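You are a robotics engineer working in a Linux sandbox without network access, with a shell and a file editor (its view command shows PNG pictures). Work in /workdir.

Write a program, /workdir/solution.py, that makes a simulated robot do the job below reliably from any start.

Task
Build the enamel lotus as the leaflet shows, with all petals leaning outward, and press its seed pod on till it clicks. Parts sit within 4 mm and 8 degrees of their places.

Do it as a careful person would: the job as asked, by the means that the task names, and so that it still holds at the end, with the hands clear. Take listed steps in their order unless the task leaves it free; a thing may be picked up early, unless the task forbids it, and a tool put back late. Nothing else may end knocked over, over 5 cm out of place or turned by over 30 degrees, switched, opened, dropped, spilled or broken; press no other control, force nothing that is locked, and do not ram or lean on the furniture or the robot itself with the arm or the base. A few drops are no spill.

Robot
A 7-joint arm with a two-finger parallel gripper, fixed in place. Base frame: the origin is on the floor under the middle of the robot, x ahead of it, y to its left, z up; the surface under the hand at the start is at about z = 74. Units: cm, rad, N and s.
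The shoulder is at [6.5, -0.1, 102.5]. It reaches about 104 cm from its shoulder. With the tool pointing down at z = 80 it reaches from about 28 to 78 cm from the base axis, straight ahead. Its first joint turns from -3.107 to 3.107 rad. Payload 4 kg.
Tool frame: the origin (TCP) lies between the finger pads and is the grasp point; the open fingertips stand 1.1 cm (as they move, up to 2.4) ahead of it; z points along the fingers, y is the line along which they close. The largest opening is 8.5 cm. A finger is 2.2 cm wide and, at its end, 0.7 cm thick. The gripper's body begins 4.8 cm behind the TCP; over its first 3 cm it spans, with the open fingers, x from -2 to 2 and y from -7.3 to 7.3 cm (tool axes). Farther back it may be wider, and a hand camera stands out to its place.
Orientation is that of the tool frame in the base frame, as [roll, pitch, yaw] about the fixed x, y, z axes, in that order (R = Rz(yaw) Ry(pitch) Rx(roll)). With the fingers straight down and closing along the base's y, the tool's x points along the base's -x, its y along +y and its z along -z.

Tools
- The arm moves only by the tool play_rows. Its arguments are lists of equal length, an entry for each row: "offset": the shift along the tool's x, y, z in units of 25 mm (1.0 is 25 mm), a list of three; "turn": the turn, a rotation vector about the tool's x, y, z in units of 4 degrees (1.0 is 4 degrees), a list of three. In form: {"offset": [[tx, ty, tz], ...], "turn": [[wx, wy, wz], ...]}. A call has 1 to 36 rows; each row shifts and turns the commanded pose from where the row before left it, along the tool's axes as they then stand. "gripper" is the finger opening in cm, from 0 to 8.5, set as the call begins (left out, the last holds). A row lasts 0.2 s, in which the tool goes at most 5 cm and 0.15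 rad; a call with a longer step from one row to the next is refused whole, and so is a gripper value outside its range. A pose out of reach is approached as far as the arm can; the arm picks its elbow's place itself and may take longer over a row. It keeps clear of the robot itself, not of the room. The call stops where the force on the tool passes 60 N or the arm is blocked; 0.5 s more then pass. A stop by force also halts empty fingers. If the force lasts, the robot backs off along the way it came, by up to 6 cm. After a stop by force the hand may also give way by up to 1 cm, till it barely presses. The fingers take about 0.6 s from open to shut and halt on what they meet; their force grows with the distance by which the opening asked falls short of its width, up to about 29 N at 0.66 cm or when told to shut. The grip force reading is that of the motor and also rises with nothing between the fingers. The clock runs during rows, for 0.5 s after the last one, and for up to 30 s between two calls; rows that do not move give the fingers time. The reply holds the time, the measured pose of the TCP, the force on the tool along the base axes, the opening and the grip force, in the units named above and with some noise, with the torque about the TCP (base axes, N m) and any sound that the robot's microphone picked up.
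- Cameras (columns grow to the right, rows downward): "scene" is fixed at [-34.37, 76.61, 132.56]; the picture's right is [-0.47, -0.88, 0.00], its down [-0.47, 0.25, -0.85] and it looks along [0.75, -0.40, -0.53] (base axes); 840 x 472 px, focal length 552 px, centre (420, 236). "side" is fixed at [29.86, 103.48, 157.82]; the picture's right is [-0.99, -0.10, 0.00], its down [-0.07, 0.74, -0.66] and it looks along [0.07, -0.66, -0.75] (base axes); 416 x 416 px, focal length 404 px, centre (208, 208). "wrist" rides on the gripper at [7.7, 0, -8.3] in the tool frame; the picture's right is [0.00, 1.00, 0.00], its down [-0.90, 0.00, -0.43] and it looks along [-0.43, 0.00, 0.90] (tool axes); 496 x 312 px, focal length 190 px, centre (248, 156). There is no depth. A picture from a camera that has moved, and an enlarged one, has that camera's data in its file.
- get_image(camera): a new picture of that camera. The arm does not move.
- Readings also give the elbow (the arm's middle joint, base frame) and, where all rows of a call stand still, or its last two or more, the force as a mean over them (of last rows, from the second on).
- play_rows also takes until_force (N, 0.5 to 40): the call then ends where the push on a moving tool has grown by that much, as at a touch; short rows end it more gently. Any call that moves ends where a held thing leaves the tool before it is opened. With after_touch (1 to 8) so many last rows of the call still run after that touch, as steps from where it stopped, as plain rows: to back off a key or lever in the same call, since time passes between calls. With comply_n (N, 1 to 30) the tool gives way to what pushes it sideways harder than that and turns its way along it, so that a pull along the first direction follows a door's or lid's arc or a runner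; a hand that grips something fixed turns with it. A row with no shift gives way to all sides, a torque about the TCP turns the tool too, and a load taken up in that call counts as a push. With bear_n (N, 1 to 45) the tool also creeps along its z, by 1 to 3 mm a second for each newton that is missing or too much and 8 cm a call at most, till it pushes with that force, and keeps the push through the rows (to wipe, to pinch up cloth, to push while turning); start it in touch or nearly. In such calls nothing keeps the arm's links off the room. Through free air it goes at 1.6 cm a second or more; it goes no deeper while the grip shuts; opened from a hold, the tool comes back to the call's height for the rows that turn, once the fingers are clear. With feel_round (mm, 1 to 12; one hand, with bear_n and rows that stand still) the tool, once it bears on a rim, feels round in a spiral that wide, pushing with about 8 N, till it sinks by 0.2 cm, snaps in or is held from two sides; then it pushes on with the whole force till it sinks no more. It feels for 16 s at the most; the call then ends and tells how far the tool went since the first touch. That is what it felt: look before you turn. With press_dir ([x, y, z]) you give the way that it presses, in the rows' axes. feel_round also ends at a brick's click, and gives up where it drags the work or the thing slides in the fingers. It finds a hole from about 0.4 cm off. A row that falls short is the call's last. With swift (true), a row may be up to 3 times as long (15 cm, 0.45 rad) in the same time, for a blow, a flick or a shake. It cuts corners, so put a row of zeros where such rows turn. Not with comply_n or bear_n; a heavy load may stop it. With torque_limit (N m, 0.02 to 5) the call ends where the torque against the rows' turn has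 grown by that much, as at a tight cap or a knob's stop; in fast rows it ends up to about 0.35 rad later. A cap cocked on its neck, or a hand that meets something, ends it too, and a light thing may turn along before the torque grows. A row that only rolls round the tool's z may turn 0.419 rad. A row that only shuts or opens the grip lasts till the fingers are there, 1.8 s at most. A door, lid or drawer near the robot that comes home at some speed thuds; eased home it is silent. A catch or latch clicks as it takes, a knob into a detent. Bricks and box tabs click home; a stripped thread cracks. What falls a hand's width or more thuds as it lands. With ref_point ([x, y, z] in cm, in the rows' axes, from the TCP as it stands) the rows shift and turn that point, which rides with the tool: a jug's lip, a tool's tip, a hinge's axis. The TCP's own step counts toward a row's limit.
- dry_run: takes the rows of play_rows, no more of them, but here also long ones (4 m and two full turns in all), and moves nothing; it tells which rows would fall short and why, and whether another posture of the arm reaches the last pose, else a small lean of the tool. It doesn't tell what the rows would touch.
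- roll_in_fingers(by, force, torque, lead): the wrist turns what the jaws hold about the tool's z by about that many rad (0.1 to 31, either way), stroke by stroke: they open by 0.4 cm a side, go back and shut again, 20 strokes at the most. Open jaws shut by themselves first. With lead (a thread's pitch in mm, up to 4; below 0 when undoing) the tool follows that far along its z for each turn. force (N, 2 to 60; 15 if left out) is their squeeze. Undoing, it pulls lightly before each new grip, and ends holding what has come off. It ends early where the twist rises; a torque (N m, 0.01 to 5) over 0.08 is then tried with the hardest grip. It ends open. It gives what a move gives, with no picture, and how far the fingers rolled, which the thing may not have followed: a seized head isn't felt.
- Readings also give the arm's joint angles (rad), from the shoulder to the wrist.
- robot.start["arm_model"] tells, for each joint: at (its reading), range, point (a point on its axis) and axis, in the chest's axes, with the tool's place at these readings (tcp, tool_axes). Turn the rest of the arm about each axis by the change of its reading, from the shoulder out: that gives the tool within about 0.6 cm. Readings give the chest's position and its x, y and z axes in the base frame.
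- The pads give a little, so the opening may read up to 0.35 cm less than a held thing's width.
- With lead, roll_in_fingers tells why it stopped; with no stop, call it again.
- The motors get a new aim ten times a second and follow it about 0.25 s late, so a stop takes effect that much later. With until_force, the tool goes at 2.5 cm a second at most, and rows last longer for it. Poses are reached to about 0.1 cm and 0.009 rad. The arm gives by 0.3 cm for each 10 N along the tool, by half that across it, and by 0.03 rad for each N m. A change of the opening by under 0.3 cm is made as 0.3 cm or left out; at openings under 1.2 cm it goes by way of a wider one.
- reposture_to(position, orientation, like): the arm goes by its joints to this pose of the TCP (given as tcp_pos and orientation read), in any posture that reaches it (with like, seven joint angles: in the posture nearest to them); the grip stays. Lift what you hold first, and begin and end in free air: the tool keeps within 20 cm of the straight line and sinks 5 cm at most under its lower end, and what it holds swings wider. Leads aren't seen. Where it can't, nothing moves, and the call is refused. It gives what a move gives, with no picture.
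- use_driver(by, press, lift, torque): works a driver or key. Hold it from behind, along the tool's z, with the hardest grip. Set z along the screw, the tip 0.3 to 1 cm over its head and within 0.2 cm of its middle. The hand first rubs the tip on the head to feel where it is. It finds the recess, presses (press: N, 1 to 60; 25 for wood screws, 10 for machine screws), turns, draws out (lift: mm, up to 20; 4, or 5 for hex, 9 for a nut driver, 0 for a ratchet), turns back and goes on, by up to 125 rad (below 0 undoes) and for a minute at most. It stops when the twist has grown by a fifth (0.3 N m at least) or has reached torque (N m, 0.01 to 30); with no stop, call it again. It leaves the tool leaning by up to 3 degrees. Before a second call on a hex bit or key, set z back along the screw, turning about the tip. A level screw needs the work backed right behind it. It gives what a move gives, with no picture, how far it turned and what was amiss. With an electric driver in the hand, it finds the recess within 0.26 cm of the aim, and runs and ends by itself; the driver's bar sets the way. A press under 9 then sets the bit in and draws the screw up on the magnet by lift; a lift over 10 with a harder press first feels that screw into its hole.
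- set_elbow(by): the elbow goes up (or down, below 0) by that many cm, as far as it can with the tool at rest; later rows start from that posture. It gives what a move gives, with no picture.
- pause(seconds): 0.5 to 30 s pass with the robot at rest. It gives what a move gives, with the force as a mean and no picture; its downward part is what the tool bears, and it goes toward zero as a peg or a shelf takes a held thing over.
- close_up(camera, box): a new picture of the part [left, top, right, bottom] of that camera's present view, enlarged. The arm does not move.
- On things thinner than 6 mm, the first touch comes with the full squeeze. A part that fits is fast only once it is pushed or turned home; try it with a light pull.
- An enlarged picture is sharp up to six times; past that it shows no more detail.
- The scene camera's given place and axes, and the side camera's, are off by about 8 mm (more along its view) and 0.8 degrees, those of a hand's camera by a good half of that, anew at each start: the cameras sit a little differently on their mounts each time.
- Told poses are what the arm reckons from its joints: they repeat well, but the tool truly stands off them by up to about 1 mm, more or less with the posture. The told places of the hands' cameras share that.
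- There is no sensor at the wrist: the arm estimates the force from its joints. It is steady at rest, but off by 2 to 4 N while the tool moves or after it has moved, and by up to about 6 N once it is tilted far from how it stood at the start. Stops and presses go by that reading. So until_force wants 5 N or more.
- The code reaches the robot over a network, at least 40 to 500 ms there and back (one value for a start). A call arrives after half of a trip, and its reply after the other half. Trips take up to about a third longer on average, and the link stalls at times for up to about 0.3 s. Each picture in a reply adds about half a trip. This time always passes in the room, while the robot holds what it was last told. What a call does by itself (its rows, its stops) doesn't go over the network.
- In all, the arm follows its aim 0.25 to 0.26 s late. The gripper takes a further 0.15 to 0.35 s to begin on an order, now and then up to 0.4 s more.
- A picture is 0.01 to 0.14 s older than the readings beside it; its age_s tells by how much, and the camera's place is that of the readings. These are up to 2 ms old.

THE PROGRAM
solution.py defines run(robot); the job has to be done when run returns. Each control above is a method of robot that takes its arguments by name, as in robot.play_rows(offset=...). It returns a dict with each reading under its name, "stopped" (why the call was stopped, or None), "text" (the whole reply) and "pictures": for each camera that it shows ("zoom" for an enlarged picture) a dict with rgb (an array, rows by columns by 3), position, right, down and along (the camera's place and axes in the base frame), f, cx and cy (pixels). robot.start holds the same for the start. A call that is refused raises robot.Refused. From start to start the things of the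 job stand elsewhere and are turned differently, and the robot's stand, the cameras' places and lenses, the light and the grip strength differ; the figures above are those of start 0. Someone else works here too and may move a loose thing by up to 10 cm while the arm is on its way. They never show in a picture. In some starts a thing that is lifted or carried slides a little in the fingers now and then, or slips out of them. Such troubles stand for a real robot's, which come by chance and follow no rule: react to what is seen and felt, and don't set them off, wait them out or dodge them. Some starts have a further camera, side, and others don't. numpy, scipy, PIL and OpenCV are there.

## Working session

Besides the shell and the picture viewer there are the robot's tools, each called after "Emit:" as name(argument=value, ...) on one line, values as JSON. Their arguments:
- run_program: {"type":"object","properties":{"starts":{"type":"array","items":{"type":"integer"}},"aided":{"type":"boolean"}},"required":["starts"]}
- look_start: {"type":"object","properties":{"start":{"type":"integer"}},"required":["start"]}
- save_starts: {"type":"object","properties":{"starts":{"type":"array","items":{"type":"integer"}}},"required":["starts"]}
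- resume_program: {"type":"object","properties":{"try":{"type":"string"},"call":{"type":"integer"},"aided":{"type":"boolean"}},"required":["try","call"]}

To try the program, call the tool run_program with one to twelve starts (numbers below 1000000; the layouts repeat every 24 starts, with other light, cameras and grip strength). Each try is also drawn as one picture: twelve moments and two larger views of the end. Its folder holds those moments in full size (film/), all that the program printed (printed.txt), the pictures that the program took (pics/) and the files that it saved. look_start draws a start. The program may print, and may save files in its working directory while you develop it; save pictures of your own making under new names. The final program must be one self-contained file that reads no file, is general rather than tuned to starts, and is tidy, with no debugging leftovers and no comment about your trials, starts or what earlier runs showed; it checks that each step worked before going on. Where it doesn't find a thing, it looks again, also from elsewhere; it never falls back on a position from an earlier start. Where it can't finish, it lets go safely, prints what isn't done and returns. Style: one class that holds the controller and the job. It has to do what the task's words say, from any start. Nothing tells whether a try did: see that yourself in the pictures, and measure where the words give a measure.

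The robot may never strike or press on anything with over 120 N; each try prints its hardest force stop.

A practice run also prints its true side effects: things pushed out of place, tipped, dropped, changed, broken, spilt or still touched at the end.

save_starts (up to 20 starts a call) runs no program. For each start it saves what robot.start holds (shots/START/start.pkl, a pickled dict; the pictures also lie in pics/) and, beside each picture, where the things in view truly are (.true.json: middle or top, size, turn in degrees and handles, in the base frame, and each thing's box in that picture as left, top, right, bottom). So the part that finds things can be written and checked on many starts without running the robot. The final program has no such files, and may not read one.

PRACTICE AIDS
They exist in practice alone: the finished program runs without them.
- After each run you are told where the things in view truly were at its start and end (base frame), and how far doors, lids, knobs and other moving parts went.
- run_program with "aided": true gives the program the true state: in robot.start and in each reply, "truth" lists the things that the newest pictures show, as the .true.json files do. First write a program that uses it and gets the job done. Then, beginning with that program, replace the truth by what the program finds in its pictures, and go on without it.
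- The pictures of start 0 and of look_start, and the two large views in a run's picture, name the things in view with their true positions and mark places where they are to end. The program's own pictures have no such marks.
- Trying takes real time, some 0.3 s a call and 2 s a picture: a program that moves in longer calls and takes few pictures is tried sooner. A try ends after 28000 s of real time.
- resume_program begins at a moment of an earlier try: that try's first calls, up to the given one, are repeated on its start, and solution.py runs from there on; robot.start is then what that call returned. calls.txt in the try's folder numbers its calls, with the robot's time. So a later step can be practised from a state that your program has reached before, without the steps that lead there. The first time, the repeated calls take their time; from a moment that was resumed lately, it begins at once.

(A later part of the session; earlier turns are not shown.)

```bash
cd /workdir; cat dev/c3.py
```

```text
    # ------------------------------------------------------------ keeping track of the parts

    def examine(self, centre, half):
        """Looks at a place on the table from three sides and renews what is known of the boards and parts there."""
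        centre = np.r_[centre[:2], self.table]
        views = self.views_round(centre, half)
        for k, board in enumerate(self.boards):
            if np.linalg.norm(board[:3, 3] - centre) < half + BOARD_HALF:
                self.boards[k] = self.sight_board(views, board)

        def here(point):
            return (np.linalg.norm(point[:2] - centre[:2]) < 1.25 * half and point[2] < self.table + PLATE_HEIGHT
                    and self.from_stand(point) > 5 and leaflet_distance(self.leaflet, point[None])[0] > 0.5)

        return self.note_parts(views, self.table + np.arange(0.3, 6, 0.5), here)

    def sight_board(self, views, board):
        """A board's pose by these views. It is sought round about where it doesn't show in its place."""
        others = self.other_points()
        T, share = fit_outline(views, board, BOARD_OUTLINE, COARSE, ON_TABLE, others)
        if share < 0.35:
            T = find_board(views, board[:3, 3], 12, heading(board[:, 0]))[0]
            T, share = fit_outline(views, T, BOARD_OUTLINE, (1.2, 1.0) + COARSE, ON_TABLE, others)
        return T if share > 0.5 and sum(in_frame(view, T[None, :3, 3])[0] for view in views) else board

    def note_parts(self, views, heights, here):
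        """Replaces the loose parts that are `here` by those that the views show. Gives the doubtful places."""
        elsewhere = [part for part in self.parts
                     if not (here(middle(part)) and all(in_frame(view, middle(part)[None])[0] for view in views))]
        found, doubts = find_parts(views, heights, here, elsewhere + self.seated_parts())
        for part in found:
            self.settle(part)
            part.came_to = next((old.came_to for old in self.parts
                                 if np.linalg.norm(middle(old) - middle(part)) < 2.5), None)
        self.parts = elsewhere + found
        return doubts

    def count(self, kind):
        return sum(part.kind == kind for part in self.parts + self.seated_parts())

    def search(self, kinds):
        """Goes over the table till all parts of these kinds are accounted for."""
        stand = apply(inverse(self.top.frame), self.plate[:3, 3])[0]
        places = [(board[:3, 3], 21) for board in self.boards]
        places += [(apply(self.top.frame, [stand + x, y, 0]), 21) for y in (14, 38) for x in (0, -24, 24, -50, 50)]
        while places and any(self.count(kind) < WANTED[kind] for kind in kinds):
            centre, half = places.pop(0)
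            doubts = self.examine(centre, half)
            if half > 20:
                places[1:1] = [(doubt, 9) for doubt in doubts[:1]]

    def renew(self, view, part):
        """Fits a part and its neighbours anew to a close view. Tells whether it lies as it was thought to."""
        for other in sorted(self.parts, key=lambda p: np.linalg.norm(middle(p) - middle(part))):
            if np.linalg.norm(middle(other) - middle(part)) < 9:
                fit = fit_part([view], other.kind, other.pose, self.other_points(other), COARSE[1:] + FINE[2:],
                               UPRIGHT if other.kind == "pod" else ANYHOW)
                if fit.share > 0.55 and alike(fit, other, 0.9, 0.25):
                    other.pose = fit.pose
                    self.settle(other, unit(view.camera[:3, 3] - middle(other)))
                elif other is part:
                    return False
        return True

    # ------------------------------------------------------------ keeping track of the flower

    def next_kind(self):
        """The kind of part that the leaflet asks for next, or None."""
        return next((kind for kind, k in SEATS if (kind, k) not in self.flower), None)

    def is_seated(self, views, key, tolerance=0.4):
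        seat = Record(kind=key[0], pose=self.plate @ SEATS[key])
        others = body_points(self.parts + self.seated_parts(but=key))
        fit = fit_part(views, seat.kind, seat.pose, others, COARSE[2:] + FINE[2:])
        return fit.share > 0.45 and alike(fit, seat, tolerance, tolerance / 2.5)

    def sight_stand(self, views, hidden):
        """Corrects the plate's pose by these views. Tells whether the stand is where it was."""
        plate, share = fit_outline(views, self.plate, plate_outline(self.flower), FINE, ON_TABLE, hidden)
        if share > 0.5:
            self.plate = plate
        return share > 0.5 or any(self.is_seated(views, key, 0.6) for key in sorted(self.flower))

    def follow_stand(self):
        """Finds the stand again after it was moved: by the petals on it, or by its plate."""
        last = self.plate[:3, 3]
        found = find_parts(self.views_round(last, 18), last[2] + np.arange(0.5, 3, 0.5),
                           lambda point: self.from_stand(point) < 20)[0]
        plates = [part.pose @ inverse(SEATS[part.kind, 0]) for part in found
                  if part.kind in PETALS and part.pose[2, 2] > 0.96 and abs(part.pose[2, 3] - last[2]) < 0.7]
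        if plates:
            yaw = np.angle(sum(np.exp(5j * heading(T[:, 0])) for T in plates)) / 5
            self.plate = flat_pose(np.r_[np.median([T[:2, 3] for T in plates], axis=0), last[2]], yaw)
        else:
            self.find_stand()
            self.plate[2, 3] = last[2]
        self.flower = set()

    def inspect_flower(self):
        """Looks at the stand from three sides, and notes what sits in its place and what lies loose on it."""
        views = self.views_round(self.plate[:3, 3] + 2 * UP, 10)
        if not self.sight_stand(views, self.other_points()):
            self.follow_stand()
            views = self.views_round(self.plate[:3, 3] + 2 * UP, 10)
        for _ in range(2):
            self.flower = {key for key in SEATS if (key[0] in PETALS or self.clicked) and self.is_seated(views, key)}
        self.sight_stand(views, self.other_points())
        self.note_parts(views, self.plate[2, 3] + np.arange(0.3, 8, 0.6),
                        lambda point: self.from_stand(point) < 11 and point[2] > self.plate[2, 3])
        self.flower_in_doubt = False

    # ------------------------------------------------------------ the part in the fingers

    def feel_held(self):
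        self.rest()
        if self.reading["grip_width"] < self.held.shut - 1.0:
            raise RuntimeError("the part has left the fingers")

    def look_at_held(self, also=None):
        """A close view of the part in the fingers, with room for a place near it."""
        self.feel_held()
        centre = apply(self.tool @ self.held.grip, 0.8 * MODELS[self.held.kind].middle)
        return self.look(centre if also is None else (3 * centre + also) / 4, 5.5)

    def fit_held(self, view):
        """How the part lies in the fingers, by its painted edges in one view."""
        held = self.held
        if held.kind == "pod":  # One view tells its tilt less well than the way it lay before.
            fit = fit_part([view], held.kind, view.tool @ held.grip, free=SLIDING)
            if fit.share > 0.5:
                return inverse(view.tool) @ fit.pose
        pads = (fingertip(held.shut) - 0.5) * UP
        best = Record(share=0.0)
        for slide, pitch in product(((0, 0, 0), (0, 0, 0.8), (0.8, 0, 0), (-0.8, 0, 0)),
                                    (0, 0.3, -0.3, 0.6, -0.6, 1.0, -1.0, 1.5, -1.5)):
            R = rot([0, pitch, 0])
            start = view.tool @ pose(R, pads - R @ pads + slide) @ held.grip
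            best = max(best, fit_part([view], held.kind, start), key=lambda fit: fit.share)
            if best.share > 0.7 or (best.share > 0.55 and pitch < 0):
                break
        if best.share < 0.5:
            raise RuntimeError("the part in the fingers can't be made out")
        return inverse(view.tool) @ best.pose

    def check_held(self):
        """Looks how the part lies in the fingers. They hide a petal that they hold by its collar."""
        self.feel_held()
        if not by_collar(self.held.shut):
            self.sight_held(self.look_at_held())

    def sight_held(self, view):
        """Measures how the part lies in the fingers, by this view and the last two if it has not slid since."""
        held, rough, view = self.held, self.fit_held(view), from_tool(view)
        eye = apply(inverse(rough), view.camera[:3, 3])
        edges = OUTLINES[held.kind](eye)[0]
        slid = np.abs(project(view, apply(rough, edges)) - project(view, apply(held.rough, edges))).max()
        held.views = [view] + (held.views[:2] if slid * np.linalg.norm(eye) / view.f < 0.12 else [])
        held.rough = rough
        if held.kind in PETALS:
            held.grip = shifted(fit_outline(held.views, rough, STEM_OUTLINES[held.kind], CLOSE)[0], held.error)
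        else:
            held.grip = rough

    def held_points(self):
        return apply(self.tool @ self.held.grip, MODELS[self.held.kind].body)

    def holding_at(self, goal, rise):
        """The tool's pose that holds the part so far over a goal."""
        return shifted(goal.pose, rise * UP) @ inverse(self.held.grip)

    # ------------------------------------------------------------ taking

    def go(self, target, **options):
        if not self.move(target, **options):
            raise RuntimeError("the hand did not get where it was sent")

    def come_near(self, part, hover, posture):
        """Takes the hand to a pose near a part and looks. Tells whether the part is still there."""
        self.travel(self.lifted(hover), posture)
        self.go(hover, until_force=12)
        if self.renew(self.look(middle(part), 7), part):
            return True
        self.look_again(middle(part), 14)
        return False

    def look_again(self, place, half):
        self.flower_in_doubt |= bool(self.from_stand(place) < 11)
        self.examine(place, half)

    def fetch(self, kind):
        """Takes up the part of this kind that is best to be had, or draws one into the open."""
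        if not any(part.kind == kind for part in self.parts):
            self.search([kind])
        parts = [part for part in self.parts if part.kind == kind]
        if not parts:
            self.flower_in_doubt = True
            raise RuntimeError(f"a {NAMES[kind]} is not to be found")
        plan = self.plan(parts)
        drag = None if plan and plan.ease > LEAST_EASE else next(filter(None, map(self.plan_drag, parts)), None)
        if drag and (plan is None or sum(np.linalg.norm(spot - drag.spot) < 5 for spot, _ in self.drags) < 2):
            self.drag(drag)
        elif plan:
            self.take(plan)
        else:
            self.look_again(middle(parts[0]), 9)
            raise RuntimeError(f"no {NAMES[kind]} can be got at")

    def take(self, plan):
        grasp, part = plan.grasp, plan.grasp.part
        self.grip(grasp.shut + JAW_GAP)
        tried = grasp.tool
        if not self.come_near(part, shifted(tried, -BACK_OFF * tried[:3, 2]), plan.posture):
            return
        plan = self.plan([part], near=tried)
        self.failed_grasps.append(tried)
        if plan is None:
            return
        grasp = plan.grasp
        self.go(shifted(grasp.tool, -2.5 * grasp.tool[:3, 2]), gripper=grasp.shut + JAW_GAP)
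        self.move(grasp.tool, step=0.4, until_force=8)
        width = self.grip(0) if np.linalg.norm(self.tool[:3, 3] - grasp.tool[:3, 3]) < 0.25 else 0.0
        if not grasp.shut - 0.7 < width < grasp.shut + 0.6:
            self.let_go(grasp.shut + JAW_GAP)
            self.look_again(middle(part), 9)
            raise RuntimeError(f"the fingers did not close on the {NAMES[part.kind]}")
        self.parts = [other for other in self.parts if other is not part]
        grip = inverse(self.tool) @ part.pose
        self.held = Record(kind=part.kind, shut=grasp.shut, grip=grip, rough=grip, views=[], error=np.zeros(3),
                           came_from=part.came_to, setbacks=0)
        self.go(shifted(self.aim, 3 * UP), step=0.5)
        self.failed_grasps.pop()
        self.go(self.lifted(self.aim))

    def drag(self, drag):
        """Puts the shut fingertips lightly on a part and draws it along."""
        self.grip(0)
        if not self.come_near(drag.part, shifted(drag.tool, BACK_OFF * UP), drag.posture):
            return
        self.drags.append((drag.spot, drag.way))
        self.go(shifted(drag.tool, 0.8 * UP), until_force=8)
        self.move(shifted(drag.tool, -0.8 * UP), step=0.1, until_force=5)
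        self.move(shifted(self.aim, DRAG_LENGTH * drag.way), step=0.25, bear_n=9, press_dir=self.down)
        self.move(shifted(self.aim, 3 * UP), step=0.6)
        self.rest()
        self.look_again(drag.spot + DRAG_LENGTH / 2 * drag.way, 9)

    def let_go(self, opening):
        """Opens the fingers a little and draws them back."""
        self.grip(min(opening, WIDE_OPEN))
        self.held = None
        self.move(shifted(self.aim, -2.0 * self.aim[:3, 2]), step=0.5)
        self.move(shifted(self.aim, (2 - BACK_OFF) * self.aim[:3, 2]), step=1.5)

    # ------------------------------------------------------------ placing

    def deliver(self):
        """Takes the part in the fingers to the best place that its hold allows."""
        held = self.held
        if held.setbacks > 3:
            self.put_away()
            return
        self.check_held()
        goals = self.goals(held.kind, held.came_from)
        if held.setbacks > 1 or self.flower_in_doubt or held.kind != self.next_kind():
            goals = [goal for goal in goals if goal.on == "table"]
        placing = self.best_placing(held.grip, held.shut, goals)
        if placing is None:
            self.put_away()
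            return
        goal = placing.goal
        hover = self.lifted(self.holding_at(goal, 5))
        if goal.on in ("table", "end"):
            self.travel(hover, placing.posture)
            self.set_down(goal)
            return
        self.travel(self.vantage(hover, goal, placing.posture), placing.posture)
        self.check_held()
        self.sight_goal(goal)
        self.go(self.lifted(self.holding_at(goal, 5)))
        if held.kind == "pod":
            self.press_on(goal)
        else:
            self.insert(goal)
        self.let_go(self.reading["grip_width"] + RELEASE_GAP + 0.1)
        if goal.on == "rack":
            self.parts.append(Record(kind=held.kind, pose=goal.pose, came_to="rack"))
        else:
            self.flower.add(goal.key)
            view = self.look(apply(goal.pose, MODELS[held.kind].middle), 6.5)
            self.flower_in_doubt = not self.is_seated([view], goal.key, 0.6) or self.next_kind() != held.kind

    def vantage(self, hover, goal, posture):
        """A pose near `hover` from which the camera sees the surroundings of a goal past the hand and the part."""
        view = make_view(self.robot.start["pictures"]["wrist"], hand=self.hand)
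        patch = level_cells(goal.pose[:3, 3], 4.0, 1.0).reshape(-1, 3)
        body = apply(self.held.grip, MODELS[self.held.kind].body)

        def worth(shift):
            view.tool = self.lifted(shifted(hover, shift))
            view.camera = view.tool @ WRIST_CAMERA
            if solve_arm(self.chain, view.tool, posture, 0.2) is None or self.clearance(view.tool) < 0:
                return -1.0
            overhang = max(0, 5 - self.from_edge(view.tool[None, :3, 3])[0])
            return in_sight(view, patch, apply(view.tool, body)).mean() - 0.03 * (np.linalg.norm(shift) + overhang)

        return self.lifted(shifted(hover, max(grid(*[(0, -4, 4, -8, 8, -12, 12)] * 2, [0.0]), key=worth)))

    def sight_goal(self, goal):
        """Corrects a goal by where the stand or the rack shows from above it."""
        view = self.look(goal.pose[:3, 3], 11)
        hidden = np.vstack([self.other_points(), self.held_points()])
        if goal.on == "stand":
            local = inverse(self.plate) @ goal.pose
            if not self.sight_stand([view], hidden):
                self.flower_in_doubt = True
                raise RuntimeError("the stand is not where it was")
            goal.pose = self.plate @ local
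        else:
            board = self.boards[goal.key]
            T, share = fit_outline([view], board, BOARD_OUTLINE, COARSE[1:] + FINE[2:], ON_TABLE, hidden)
            if share < 0.35:
                self.held.setbacks += 1
                raise RuntimeError("the rack is not where it was")
            goal.pose, self.boards[goal.key] = T @ inverse(board) @ goal.pose, T

    def line_up(self, goal, height):
        """Brings the part's lower end to just over a slot or the peg, looking as it goes."""
        for rise in (2.2, 0.9):
            self.go(self.holding_at(goal, height + rise), step=1.2, until_force=10)
            view = self.look_at_held(goal.pose[:3, 3])
            self.sight_held(view)
            if self.held.kind in PETALS:
                hidden = np.vstack([self.other_points(), self.held_points()])
                T, share = fit_outline([view], goal.pose, SLOT_OUTLINE, FINE, (0, 0, 0, 1, 1, 0), hidden)
                goal.pose = T if share > 0.75 else goal.pose

    def push_tab(self, goal, depth, aside, force):
        """Lowers the tab into its slot. Gives the depth that it has reached by the picture."""
        held = self.held
        self.move(shifted(self.holding_at(goal, TAB_LENGTH - depth), aside), step=0.15, until_force=force)
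        view = self.look_at_held(goal.pose[:3, 3])
        slid = apply(self.fit_held(view), TAB_END) - apply(held.rough, TAB_END)
        return goal.pose[2, 3] - apply(view.tool, apply(held.grip, TAB_END) + slid)[2]

    def insert(self, goal):
        """Puts the petal's tab into a slot.

        One view tells least how far away the tab is. Where it meets the surface, the touch tells that.
        """
        held, touch = self.held, None
        for nudge in ((0, 0), (0, 0), (0.2, 0), (-0.2, 0), (0, 0.17), (0, -0.17), (0.38, 0), (-0.38, 0)):
            self.line_up(goal, TAB_LENGTH)
            if touch is not None:
                end = apply(held.grip, TAB_END)
                ray = unit(end - held.views[0].camera[:3, 3])
                error = (goal.pose[2, 3] - apply(touch, end)[2]) / min(touch[2, :3] @ ray, -0.5)
                error = np.clip(error, -0.4, 0.4) * ray
                held.grip, held.error = shifted(held.grip, error), held.error + error
            aside = goal.pose[:3, :2] @ nudge
            self.go(shifted(self.holding_at(goal, TAB_LENGTH + 0.45), aside), step=0.5)
            depth = self.push_tab(goal, 0.8, aside, 6)
            if depth > 0.5 and self.push_tab(goal, TAB_LENGTH - 0.05, aside, 10) > 1.0:
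                return
            touch, held.views = (self.tool if depth < 0.4 else None), []
            self.go(shifted(self.aim, 1.5 * UP), step=0.4)
        raise RuntimeError("the tab does not find its slot")

    def press_on(self, goal):
        """Presses the pod onto its peg till it clicks."""
        for force in (25, 35, 45):
            self.line_up(goal, PEG_HEIGHT)
            self.go(self.holding_at(goal, PEG_HEIGHT + 0.3), step=0.5)
            self.move(self.holding_at(goal, 0.0), step=0.15, until_force=6)
            if (self.tool @ self.held.grip)[2, 3] > goal.pose[2, 3] + PEG_HEIGHT / 2:
                self.stay(3, bear_n=force, feel_round=5, press_dir=self.down)
            on_peg = (self.tool @ self.held.grip)[2, 3] < goal.pose[2, 3] + PEG_HEIGHT / 2
            if on_peg and not self.heard_click:
                self.stay(10, bear_n=force, press_dir=self.down)
            self.clicked = on_peg and self.heard_click
            if self.clicked:
                return
            self.move(shifted(self.aim, 2 * UP), step=0.3, until_force=10)
            self.rest()
        raise RuntimeError("the seed pod does not click")

    def set_down(self, goal):
        kind = self.held.kind
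        self.check_held()
        self.go(self.holding_at(goal, 2.5), until_force=10)
        self.check_held()
        self.go(self.holding_at(goal, 1.0), step=1.0)
        self.move(self.holding_at(goal, 0.0), step=0.2, until_force=6)
        self.let_go(self.reading["grip_width"] + JAW_GAP)
        self.parts.append(Record(kind=kind, pose=goal.pose, came_to=goal.on))
        if goal.on == "table":
            self.examine(middle(self.parts[-1]), 8)

    def put_away(self):
        """Lowers whatever the fingers hold, however it lies in them, onto a free spot and lets go."""
        for spot in self.free_spots():
            T = pose(rot([0, 0, heading(self.chain.shoulder - spot)]) @ rot([0, np.pi, 0]),
                     spot + (fingertip(0.0) + 0.3) * UP)
            posture = posture_along(self.chain, [shifted(T, 18 * UP), T])
            if posture is not None:
                self.travel(shifted(T, 18 * UP), posture)
                self.move(shifted(T, 7 * UP))
                self.move(T, step=0.3, until_force=6)
                self.let_go(self.reading["grip_width"] + 2)
                self.examine(spot, 10)
                return
        raise RuntimeError("there is no free spot for the part")

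    # ------------------------------------------------------------ the job

    def recover(self):
        """After a setback: gets clear, and looks for the part if it has fallen."""
        place = self.tool[:3, 3]
        self.move(self.lifted(self.aim), step=1.5)
        if self.held and self.grip(0) < self.held.shut - 1.0:
            self.held = None
            self.flower_in_doubt |= bool(self.from_stand(place) < 20)
            self.examine(place, 16)
        elif self.held:
            self.held.setbacks += 1

    def build(self):
        """Works through the leaflet. It ends with the flower checked, or when steps bring no more progress."""
        self.calibrate()
        self.survey_room()
        self.search(MODELS)
        most, idle, troubled = 0, 0, False
        while idle < PATIENCE:
            try:
                if troubled:
                    troubled = False
                    self.recover()
                elif self.held:
                    self.deliver()
                elif self.flower_in_doubt:
                    self.inspect_flower()
                elif self.next_kind():
                    self.fetch(self.next_kind())
                else:
                    return
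            except RuntimeError as setback:
                print(f"Setback: {setback}.")
                troubled = True
            idle = 0 if len(self.flower) > most else idle + 1
            most = max(most, len(self.flower))
        raise RuntimeError("repeated attempts brought no progress")

    def finish(self):
        """Lets go of anything still held, takes the hand clear and tells what is not done."""
        try:
            if self.held:
                self.put_away()
            self.move(self.raised(self.lifted(self.aim), 8))
        except (RuntimeError, self.robot.Refused) as setback:
            print(f"The hand could not be taken clear: {setback}.")
        missing = [f"{count} x {NAMES[kind]}" for kind in WANTED
                   if (count := WANTED[kind] - sum(key[0] == kind for key in self.flower))]
        print(f"Not in place: {', '.join(missing)}." if missing else "The lotus is built and its pod has clicked.")


def run(robot):
    builder = LotusBuilder(robot)
    try:
        builder.build()
    except (RuntimeError, robot.Refused) as setback:
        print(f"Giving up: {setback}.")
    builder.finish()
```

```bash
cd /workdir; cat dev/c1.py dev/c2.py
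```

```text
# ---------------------------------------------------------------- the controller and the job

class LotusBuilder:
    """Finds the stand and the parts, and builds the lotus. A setback is raised as RuntimeError."""

    def __init__(self, robot):
        self.robot = robot
        self.chain = arm_chain(robot.start)
        self.reading = robot.start
        self.aim = tool_pose(robot.start)
        self.settled = True
        self.random = np.random.default_rng(1)
        self.mount = np.eye(4)
        self.table = TABLE_HEIGHT
        self.plate = self.leaflet = self.top = self.held = None
        self.boards, self.parts, self.failed_grasps, self.drags = [], [], [], []
        self.flower, self.flower_in_doubt, self.clicked = set(), False, False

    # ------------------------------------------------------------ moving

    @property
    def tool(self):
        return tool_pose(self.reading)

    @property
    def hand(self):
        opening = float(np.clip(round(self.reading["grip_width"], 1), 0, WIDE_OPEN))
        return hand_boxes(opening, opening)

    @property
    def down(self):
        """Straight down, in the tool's axes."""
        return (-self.aim[2, :3]).tolist()

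    @property
    def heard_click(self):
        return any(sound in str(self.reading.get("heard")) for sound in ("snap", "click"))

    def play(self, offsets, turns, **options):
        self.reading = self.robot.play_rows(offset=offsets, turn=turns, **options)
        self.settled = False

    def move(self, target, step=3.0, **options):
        """Goes straight to a pose. Tells whether it got there without a stop."""
        start = self.aim
        turn, shift = rot_vector(start[:3, :3].T @ target[:3, :3]), target[:3, 3] - start[:3, 3]
        count = int(np.clip(np.ceil(max(np.linalg.norm(shift) / step, np.linalg.norm(turn) / 0.1)), 1, 36))
        offsets = [((start[:3, :3] @ rot(turn * k / count)).T @ shift / count / 2.5).tolist() for k in range(count)]
        self.play(offsets, [(turn / count / rad(4)).tolist()] * count, **options)
        arrived = (not self.reading["stopped"] and np.linalg.norm(self.tool[:3, 3] - target[:3, 3]) < 0.7
                   and turn_between(self.tool, target) < 0.05)
        self.aim = target if arrived else self.tool
        return arrived

    def stay(self, rows, **options):
        self.play([[0, 0, 0]] * rows, [[0, 0, 0]] * rows, **options)

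    def grip(self, opening):
        self.stay(5, gripper=float(opening))
        return self.reading["grip_width"]

    def rest(self):
        """Lets the arm come to rest, and takes its pose for the commanded one where the two have parted."""
        if not self.settled:
            self.reading = self.robot.pause(seconds=0.6)
            self.settled = True
            if np.linalg.norm(self.tool[:3, 3] - self.aim[:3, 3]) > 0.1 or turn_between(self.tool, self.aim) > 0.012:
                self.aim = self.tool

    def extent(self, T):
        """Points round the hand and what it holds."""
        held = [apply(self.held.grip, MODELS[self.held.kind].body[::6])] if self.held else []
        return apply(T, np.vstack([self.hand.corners, *held]))

    def headroom(self, T):
        """How far the hand, and what it holds, stays above all that may stand on the table."""
        points = self.extent(T)
        roof = np.full(len(points), self.table + 10.0)
        if self.plate is not None:
            roof[self.from_stand(points) < 17] = self.table + 15.5
        return (points[:, 2] - roof).min()

    def clearance(self, T):
        return min(self.headroom(T), self.room_clearance(self.extent(T)) - 2)

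    def from_edge(self, points):
        """How far inside the table's near edge and ends each point lies."""
        x, y, _ = apply(inverse(self.top.frame), points).T
        return np.min([y, x - self.top.ends[0], self.top.ends[1] - x], axis=0)

    def room_clearance(self, points):
        """How far the points stay from the leaflet and from the walls round the table."""
        if self.top is None:
            return np.inf
        along = apply(inverse(self.top.frame), points)[:, 0]
        return min(leaflet_distance(self.leaflet, points).min() - 1.0,
                   along.min() - self.top.ends[0], self.top.ends[1] - along.max())

    def raised(self, T, rise):
        """A pose higher up, and nearer the robot where the arm would not reach that."""
        wrist = T[:3, 3] + rise * UP - WRIST_BACK * T[:3, 2] - self.chain.shoulder
        return shifted(T, rise * UP - max(0, np.linalg.norm(wrist) - 70) * 1.1 * level(heading(wrist)))

    def lifted(self, T):
        """The pose raised till the arm can travel from it."""
        for _ in range(8):
            missing = 1.0 - self.headroom(T)
            if missing < 0.05:
                break
            T = self.raised(T, min(missing, 3))
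        return T

    def hub(self, q):
        """A posture over the table's near side, facing the same way as `q`."""
        return np.array([q[0], 0.35, 0, 1.45, 0, 1.3, np.clip(q[4] + q[6], -2.6, 2.6)])

    def low_route(self, here, there):
        """Postures from one to another that keep the hand low, on an arc round the arm's foot."""
        ends = [forward(self.chain, q)[0][:3, 3] - self.chain.shoulder for q in (here, there)]
        count = int(np.abs(there - here).max() / 0.9) + 3
        arc = np.linspace(*[(heading(p), np.hypot(*p[:2]), p[2]) for p in ends], count)
        route = []
        for q, (bearing, out, height) in zip(np.linspace(here, there, count)[1:-1], arc[1:-1]):
            place = self.chain.shoulder + out * level(bearing) + (height + 1.5) * UP
            exact = solve_arm(self.chain, self.lifted(pose(forward(self.chain, q)[0][:3, :3], place)), q)
            route.append(q if exact is None else exact)
        return route + [there]

    def route(self, here, there):
        """The postures on a way that is clear of everything and carries a part low over the table."""
        best = None
        for route in ([there], self.low_route(here, there), [self.hub((here + there) / 2), there],
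                      [self.hub(here), self.hub(there), there]):
            steps = [forward(self.chain, q)[0] for a, b in zip([here] + route, route)
                     for q in np.linspace(a, b, int(np.abs(b - a).max() / 0.08) + 2)[1:]]
            fault = 10 * max(0, -0.5 - min(map(self.clearance, steps)))
            if self.held:
                places = np.array(steps)[:, :3, 3]
                inside = self.from_edge(places)
                fault += max(0, min(8, inside[0] - 1, inside[-1] - 1) - inside.min())
                fault += 0.3 * max(0, places[:, 2].max() - places[[0, -1], 2].max() - 6)
            if best is None or fault < best.fault:
                best = Record(route=route, fault=fault)
            if fault == 0:
                break
        return best.route

    def travel(self, target, posture):
        """Goes by the joints, clear of everything, to a pose in free air."""
        if self.headroom(self.aim) < 0.5:
            self.move(self.lifted(self.aim))
        exact = solve_arm(self.chain, target, posture)
        posture = posture if exact is None else exact
        for q in self.route(np.array(self.reading["joint angles"]), posture)[:-1]:
            self.reposture(forward(self.chain, q)[0], q)
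        self.reposture(target, posture)

    def reposture(self, target, posture, splits=2):
        """One move by the joints. If refused it is halved, and at last left to the arm's own choice."""
        like = {"like": [float(angle) for angle in posture]} if splits >= 0 else {}
        try:
            self.reading = self.robot.reposture_to(
                position=target[:3, 3].tolist(),
                orientation=Rotation.from_matrix(target[:3, :3]).as_euler("xyz").tolist(), **like)
        except self.robot.Refused as refusal:
            if splits < 0:
                raise RuntimeError(f"no way to a pose: {refusal}") from None
            if splits > 0:
                halfway = (np.array(self.reading["joint angles"]) + posture) / 2
                self.reposture(forward(self.chain, halfway)[0], halfway, splits - 1)
            self.reposture(target, posture, splits - 1)
        self.settled = False
        if self.reading["stopped"] or np.linalg.norm(self.tool[:3, 3] - target[:3, 3]) > 1.0:
            self.aim = self.tool
            raise RuntimeError("the arm was stopped on its way")
        self.aim = target

    # ------------------------------------------------------------ looking

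    def look(self, point=None, half=None):
        """A wrist picture: the whole view, or enlarged to `half` cm above and below a point."""
        self.rest()
        if point is None:
            picture = self.robot.get_image(camera="wrist")["pictures"]["wrist"]
        else:
            lens = self.robot.start["pictures"]["wrist"]
            size = np.array(lens["rgb"].shape[1::-1])
            local = apply(inverse(self.tool @ WRIST_CAMERA @ self.mount), point)
            depth = max(local[2], 2.0)
            reach = size / 2 * np.clip(2 * lens["f"] * half / depth / size[1], 1 / 6, 0.95)
            middle = np.clip(lens["f"] * local[:2] / depth + [lens["cx"], lens["cy"]], reach, size - reach)
            box = np.r_[middle - reach, middle + reach].round().astype(int).tolist()
            picture = self.robot.close_up(camera="wrist", box=box)["pictures"]["zoom"]
        return make_view(picture, self.mount, self.hand)

    def stand_off(self, target, distance, side, slant, spin, above=0.28):
        """Takes the camera to look at a point, as nearly as it can in the way asked. Tells whether it could.

        `side` and `spin` count from the heading toward the robot.
        """
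        toward = heading(self.chain.shoulder - target)
        changes = grid(*[0.15 * np.arange(-4, 5)] * 2, [0.0, 0.25, 0.5])
        for change in changes[np.argsort(np.linalg.norm(changes, axis=1), kind="stable")]:
            lean = slant * level(toward + side) + change[0] * level(toward) + change[1] * level(toward + np.pi / 2)
            T = looking_pose(target, distance, heading(lean), np.linalg.norm(lean),
                             toward + spin * (1 - 2 * change[2]), above)
            posture = posture_along(self.chain, [T]) if self.clearance(T) > -0.5 else None
            if posture is not None:
                self.travel(T, posture)
                return True
        return False

    # ------------------------------------------------------------ finding the stand

    def sight_plate(self, centre):
        """Looks closely at the plate near `centre`; gives the view and the plate's pose, or None."""
        view = self.look(centre, 10)
        plate, share = fit_outline([view], match_slots(view, centre), STAND_OUTLINE, FINE[:3] * 2 + FINE, UPRIGHT)
        return (view, plate) if share > 0.5 else None

    def find_stand(self):
        middle = np.r_[self.chain.shoulder[:2] + [45, 0], self.table + PLATE_HEIGHT]
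        views = [make_view(picture) for picture in self.robot.start["pictures"].values()]
        for bearing in (0, 0.7, -0.7, 1.4, -1.4, None):
            for centre in green_discs(views, middle, 80):
                if self.stand_off(centre, 34, 0, 0.1, 0):
                    for disc in green_discs([self.look()], centre, 16)[:1]:
                        sighting = self.sight_plate(disc)
                        if sighting:
                            self.plate = sighting[1]
                            return
            if bearing is not None:
                self.stand_off(np.r_[self.chain.shoulder[:2], self.table] + 52 * level(bearing), 48, 0, 0.2, 0)
                views = [self.look()]
        raise RuntimeError("the stand was not found")

    def calibrate(self):
        """Learns the wrist camera's mount, and the table's height, from the stand's slots."""
        for _ in range(3):
            self.find_stand()
            sightings = []
            for distance, side, slant, spin in ((23, 0, 0.3, 0), (23, -1.2, 0.1, -1.3), (40, -1.2, 0.2, -1.6),
                                                (23, 0.6, 0.45, -2.5), (23, 3.1, 0.2, 0), (23, -0.6, 0.45, 2.5),
                                                (40, 1.2, 0.2, 1.6), (23, 1.2, 0.1, 1.3)):
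                if self.stand_off(self.plate[:3, 3], distance, side, slant, spin, above=0.05):
                    sightings.append(self.sight_plate(self.plate[:3, 3]))
            sightings = [sighting for sighting in sightings if sighting]
            if len(sightings) >= 5:
                mount, plate, miss = solve_mount(sightings, self.reading["grip_width"])
                if miss < 0.06:
                    self.mount, self.plate, self.table = mount, plate, plate[2, 3] - PLATE_HEIGHT
                    return
        raise RuntimeError("the wrist camera could not be calibrated on the stand")

    # ------------------------------------------------------------ finding the rest

    def survey_room(self):
        """Finds the table's edges, the leaflet and the two boards. Gives the views that it took."""
        foot = np.r_[self.chain.shoulder[:2], self.table]
        stand = self.plate[:3, 3] - PLATE_HEIGHT * UP
        views = []
        for spread in (0.55, 0.9, 0.3):
            for bearing, reach, distance, slant, above in ((spread, 68, 54, 0.22, 0.2), (0, 68, 54, 0.22, 0.2),
                                                           (0, 85, 60, 0.6, 0.1), (-spread, 68, 54, 0.22, 0.2)):
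                if self.stand_off(foot + reach * level(heading(stand - foot) + bearing), distance, 0, slant, 0, above):
                    views.append(self.look())
            top = find_table(views, stand)
            along, inward, yaw = top.frame[:3, 0], top.frame[:3, 1], heading(top.frame[:, 0])
            leaflet, likeness = find_leaflet(views, stand + 35 * inward, yaw)
            boards = [fit_outline(views, find_board(views, stand + side * 30 * along + 5 * inward, 22, yaw)[0],
                                  BOARD_OUTLINE, (1.2, 1.0) + COARSE[:5], ON_TABLE) for side in (-1, 1)]
            if likeness > 0.5 and min(share for _, share in boards) > 0.5:
                self.top, self.leaflet, self.boards = top, leaflet, [T for T, _ in boards]
                return views
        raise RuntimeError("the boards and the leaflet were not all found")

    def views_round(self, centre, half):
        """Views of a place from three sides, enlarged to `half` cm round it."""
        return [self.look(centre, half) for side, spin in ((-1.9, -1.2), (0, 0), (1.9, 1.2))
                if self.stand_off(centre, 19 + half, side, 0.4, spin)]

    # ------------------------------------------------------------ planning

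    def floor(self, points, margin=0.0):
        """The height of the table, board, rack or plate under each point; `margin` widens the last three."""
        heights = np.full(len(points), self.table)
        for board in self.boards:
            local = apply(inverse(board), points)
            on_felt = np.abs(local[:, :2]).max(1) < BOARD_HALF + margin
            heights += np.where(in_rack(local, margin), RACK_HEIGHT, FELT_HEIGHT * on_felt)
        return heights + PLATE_HEIGHT * (self.from_stand(points) < PLATE_RADIUS + margin)

    def from_stand(self, points):
        return np.linalg.norm(points[..., :2] - self.plate[:2, 3], axis=-1)

    def rack_slots(self, board):
        return [board @ flat_pose((x, y, RACK_HEIGHT), side * np.pi / 2) for x, y in RACK_SLOTS for side in (1, -1)]

    def settle(self, part, way=UP):
        """Shifts a part's measured pose along `way` till it rests on what is under it."""
        body, origin = body_points([part]), part.pose[:3, 3]
        slots = [T[:3, 3] for board in self.boards for T in self.rack_slots(board)]
        slot = min(slots, key=lambda p: np.linalg.norm(p - origin))
        if np.linalg.norm(slot - origin) < 0.8 and part.pose[2, 2] > 0.95:
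            rise = slot[2] - origin[2]
        else:
            skin = BODY_RADIUS * (part.kind != "pod")
            rise = np.clip(0, *((self.floor(body, margin) - body[:, 2]).max() + skin for margin in (-0.4, 0.2)))
        if -0.55 < rise < 0.8:
            part.pose = shifted(part.pose, rise * way / max(way[2], 0.5))

    def seated_parts(self, but=None):
        return [Record(kind=key[0], pose=self.plate @ SEATS[key]) for key in sorted(self.flower) if key != but]

    def other_points(self, skip=None):
        return body_points([part for part in self.parts if part is not skip] + self.seated_parts())

    def obstacles(self, near, radius, skip=None):
        """Points on the parts, the boards and the stand round a place."""
        points = np.vstack([self.other_points(skip), apply(self.plate, STAND_POINTS),
                            *(apply(board, BOARD_POINTS) for board in self.boards)])
        return points[np.linalg.norm(points - near, axis=1) < radius]

    def gaps(self, T, hand, points):
        """How far the hand's boxes stay from the points, and how far its corners stay over the floor."""
        corners, local = apply(T, hand.corners), apply(inverse(T), points)
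        local = local[((local > hand.corners.min(0) - 1) & (local < hand.corners.max(0) + 1)).all(1)]
        apart = box_distances(hand, local).min(1, initial=1.0) - BODY_RADIUS
        return apart, (corners[:, 2] - self.floor(corners)).reshape(-1, 8).min(1)

    def hand_gap(self, T, hand, points):
        """The least room that the fingers have; below 0 too where the rest of the hand has under 0.5 cm."""
        gaps = np.minimum(*self.gaps(T, hand, points))
        return min(gaps[:4].min(), gaps[4:].min() - 0.5, self.room_clearance(apply(T, hand.corners)) - 2)

    def grasps(self, part, near=None):
        """The ways in which the fingers get at a part, best first; with `near`, those like that tool pose."""
        points = self.obstacles(middle(part), 9, part)
        found = []
        for hold in holds(part.kind):
            R = part.pose[:3, :3] @ hold.R
            tilt = angle_between(R[:, 2], -UP)
            if tilt > 1.0 or abs(R[2, 1]) > 0.55 or (near is not None and min(
                    angle_between(R[:, 2], near[:3, 2]) + angle_between(sign * R[:, 1], near[:3, 1])
                    for sign in (1, -1)) > 0.4):
                continue
            shut = round(2 * hold.contacts[0, 1], 1)
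            hand = finger_boxes(round(shut + JAW_GAP, 1), shut)
            level_with = pose(R, apply(part.pose, hold.tips) - fingertip(shut) * R[:, 2])
            corners = apply(level_with, hand.corners)
            depth = min(1.3, (corners[:, 2] - self.floor(corners) - 0.06).min() / -R[2, 2])
            around = np.vstack([points, apply(part.pose, hold.wings)])
            while firmness(hold.contacts, depth) > 0.15:
                T = shifted(level_with, depth * R[:, 2])
                apart = self.gaps(T, hand, around)[0].min()
                if apart > 0.03:
                    worth = firmness(hold.contacts, depth) - hold.cost - 0.12 * tilt ** 2 + 0.5 * min(apart - 0.3, 0)
                    for turned in (T, T @ flat_pose((0, 0, 0), np.pi)):
                        if near is not None and turn_between(turned, near) > 1:
                            continue
                        doubt = sum(0.4 * (turn_between(turned, bad) < 0.3) for bad in self.failed_grasps
                                    if np.linalg.norm(bad[:3, 3] - T[:3, 3]) < 1.5)
                        found.append(Record(part=part, tool=turned, shut=shut, worth=worth - doubt,
                                            grip=inverse(turned) @ part.pose))
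                    if depth < 0.75 or part.kind == "large":
                        break
                    depth = 0.65
                depth -= 0.15
        return sorted(found, key=lambda grasp: -grasp.worth)

    def grasp_posture(self, grasp):
        """The posture from which the arm can carry out a grasp, or None."""
        T = grasp.tool
        if plain_posture(self.chain, T) is None:
            return None
        hand = hand_boxes(round(grasp.shut + JAW_GAP, 1), grasp.shut)
        points = self.obstacles(T[:3, 3], 45, grasp.part)[::2]
        back = shifted(T, -BACK_OFF * T[:3, 2])
        path = [self.raised(back, 6), back, T, shifted(T, 3 * UP)]
        if min(self.hand_gap(step, hand, points) for step in path + [self.raised(T, 10)]) < 0:
            return None
        return posture_along(self.chain, path)

    def goals(self, kind, came_to, skip=None):
        """The free places where a part of this kind may go, each with a cost.

        They are on the stand, in a rack, on the table, or, for the pod, on its end on the table.
        Those like the place that it last came to cost more, by varying amounts, so that no try repeats itself.
        """
        spins, body, goals = rad(np.arange(0, 360, 15)), MODELS[kind].body, []

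        def add(on, key, poses, costs):
            out = np.linalg.norm(poses[0][:2, 3] - self.chain.shoulder[:2])
            detour = DETOUR[on] + (on != "stand") * 0.01 * max(0, abs(out - 55) - 7)
            points = self.obstacles(poses[0][:3, 3], 48, skip)
            costs = detour + np.array(costs) + (on == came_to) * self.random.uniform(0.8, 1.5, len(poses))
            goals.extend(Record(on=on, key=key, pose=T, points=points, cost=cost) for T, cost in zip(poses, costs))

        if kind == "pod":
            add("stand", (kind, 0), [self.plate @ flat_pose((0, 0, 0), spin) for spin in spins], 0 * spins)
        else:
            for k, slot in enumerate(slot_poses(kind)):
                if (kind, k) not in self.flower:
                    add("stand", (kind, k), [self.plate @ slot], [0])
            loose = cKDTree(self.other_points(skip))
            for k, board in enumerate(self.boards):
                for T in self.rack_slots(board):
                    if min(loose.query(apply(T, body) + rise * UP)[0].min() for rise in (0, 3)) > 1.5:
                        add("rack", k, [T], [0])
        for spot in self.free_spots(skip):
            inward = heading(self.chain.shoulder - spot)
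            for T, cost in laid_down(kind):
                add("table", None, [flat_pose(spot, inward + spin) @ T for spin in spins[::2]],
                    cost + 0.1 * np.abs(np.abs(spins[::2] - np.pi) - 2.0))
            if kind == "pod":
                add("end", None, [flat_pose(spot, spin) for spin in spins], 0 * spins)
        return goals

    def free_spots(self, skip=None):
        """A few level places with free room round them, within easy reach."""
        spots = apply(self.top.frame, grid(np.arange(self.top.ends[0] + 16, self.top.ends[1] - 16, 2.0),
                                           np.arange(10, 42, 2.0), [0.0]))
        spots[:, 2] = self.floor(spots)
        room = cKDTree(self.obstacles(spots.mean(0), 200, skip)[:, :2]).query(spots[:, :2])[0]
        room = np.minimum(room, np.minimum(leaflet_distance(self.leaflet, spots) - 8,
                                           self.from_stand(spots) - 14))
        worth = np.minimum(room, 7) - 0.15 * np.abs(np.linalg.norm(spots[:, :2] - self.chain.shoulder[:2], axis=1) - 55)
        worth -= 0.2 * np.maximum(0, 20 - self.from_edge(spots))
        found = []
        while len(found) < 3 and worth.max() > (0 if found else -9):
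            found.append(spots[worth.argmax()])
            worth[np.linalg.norm(spots - found[-1], axis=1) < 12] = 0
        return found

    def placing(self, grip, shut, goal, least):
        """What it is worth to put a part held like this at a goal, and the posture for it; None if under `least`."""
        T = goal.pose @ inverse(grip)
        tilt = angle_between(T[:3, 2], -UP)
        worth = -goal.cost - 0.12 * tilt ** 2
        pressing = goal.on == "stand" and goal.key[0] == "pod"
        if worth <= least or tilt > (0.2 if pressing else 1.25) or plain_posture(self.chain, T) is None:
            return None
        if by_collar(shut) and goal.on != "table":
            return None
        hand = hand_boxes(round(shut + RELEASE_GAP, 1), shut)
        gap = self.hand_gap(T, hand, goal.points)
        if gap > -0.05:
            gap = min(gap, *(self.hand_gap(shifted(T, rise * UP), hand, goal.points) for rise in (1.2, 3, 7)))
        worth += 0.0 if goal.on == "table" else 1.5 * min(gap - 0.25, 0)
        if gap < (-0.05 if goal.on == "stand" else 0.03) or worth <= least:
            return None
        posture = posture_along(self.chain, [self.raised(T, 10), shifted(T, 3 * UP), T])
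        return None if posture is None else Record(goal=goal, worth=worth, posture=posture)

    def best_placing(self, grip, shut, goals, least=-9.0):
        best = None
        for goal in sorted(goals, key=lambda goal: goal.cost):
            if -goal.cost <= least:
                break
            best = self.placing(grip, shut, goal, least) or best
            least = best.worth if best else least
        return best

    def covered(self, part):
        """Whether another part lies in the way up."""
        others = self.other_points(part)
        body = body_points([part])
        return len(others) and min(cKDTree(others).query(body + rise * UP)[0].min() for rise in (0.8, 1.5, 2.5, 4)) < 0.25

    def plan(self, parts, near=None):
        """The best grasp of one of these parts, with a place to take it to; or None."""
        best = None
        for part in parts:
            goals = self.goals(part.kind, part.came_to, part)
            hindrance = 1.5 * self.covered(part)
            for grasp in self.grasps(part, near):
                least = (best.worth if best else -9.0) + 0.01 - grasp.worth + hindrance
                if least >= 0:
                    break
                posture = self.grasp_posture(grasp)
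                placing = None if posture is None else self.best_placing(grasp.grip, grasp.shut, goals, least)
                if placing:
                    best = Record(grasp=grasp, posture=posture, goal=placing.goal, ease=grasp.worth - hindrance,
                                  worth=grasp.worth + placing.worth - hindrance)
        return best

    def plan_drag(self, part):
        """How the shut fingertips can draw a part into the open: their pose, the posture and the shift; or None."""
        body, spot = body_points([part]), middle(part)
        spot[2] = body[np.linalg.norm(body[:, :2] - spot[:2], axis=1) < 1.3, 2].max() + BODY_RADIUS
        points = self.obstacles(spot, 40, part)
        beside = cKDTree(points[points[:, 2] > body[:, 2].min() + 0.2, :2])
        inward = self.chain.shoulder - spot
        far = np.clip(np.linalg.norm(inward[:2]) - 60, -10, 15) / 7
        inward = heading(inward)

        def worth(way):
            steps = [body + share * DRAG_LENGTH * way for share in (0.2, 0.5, 1.0)]
            room = sum(min(beside.query(step[:, :2])[0].min(), 2.5) for step in steps)
            blocked = sum(np.mean(self.floor(step) > step[:, 2] + 0.1) for step in steps)
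            cramped = max(0, 12 - self.room_clearance(steps[-1]))
            tried = sum(max(0, way @ old) ** 4 for place, old in self.drags if np.linalg.norm(place - spot) < 1.5)
            return room - 30 * blocked - 0.5 * cramped - 3 * tried + far * way @ level(inward)

        way = max((level(angle) for angle in rad(np.arange(0, 360, 15))), key=worth)
        for tilt, side, spin in product((0, 0.25, 0.5, 0.75), (0, 0.8, -0.8, 1.6, -1.6), (0, 0.8, -0.8, 1.6, -1.6)):
            R = rot(tilt * level(inward + side + np.pi / 2)) @ rot([0, 0, inward + spin]) @ rot([0, np.pi, 0])
            T = pose(R, spot - fingertip(0.0) * R[:, 2])
            path = [self.raised(T, 12), shifted(T, BACK_OFF * UP), T, shifted(T, DRAG_LENGTH * way)]
            if min(self.hand_gap(step, hand_boxes(0.0, 0.0), points) for step in path) > -0.15:
                posture = posture_along(self.chain, path)
                if posture is not None:
                    return Record(part=part, spot=spot, tool=T, posture=posture, way=way)
        return None
```

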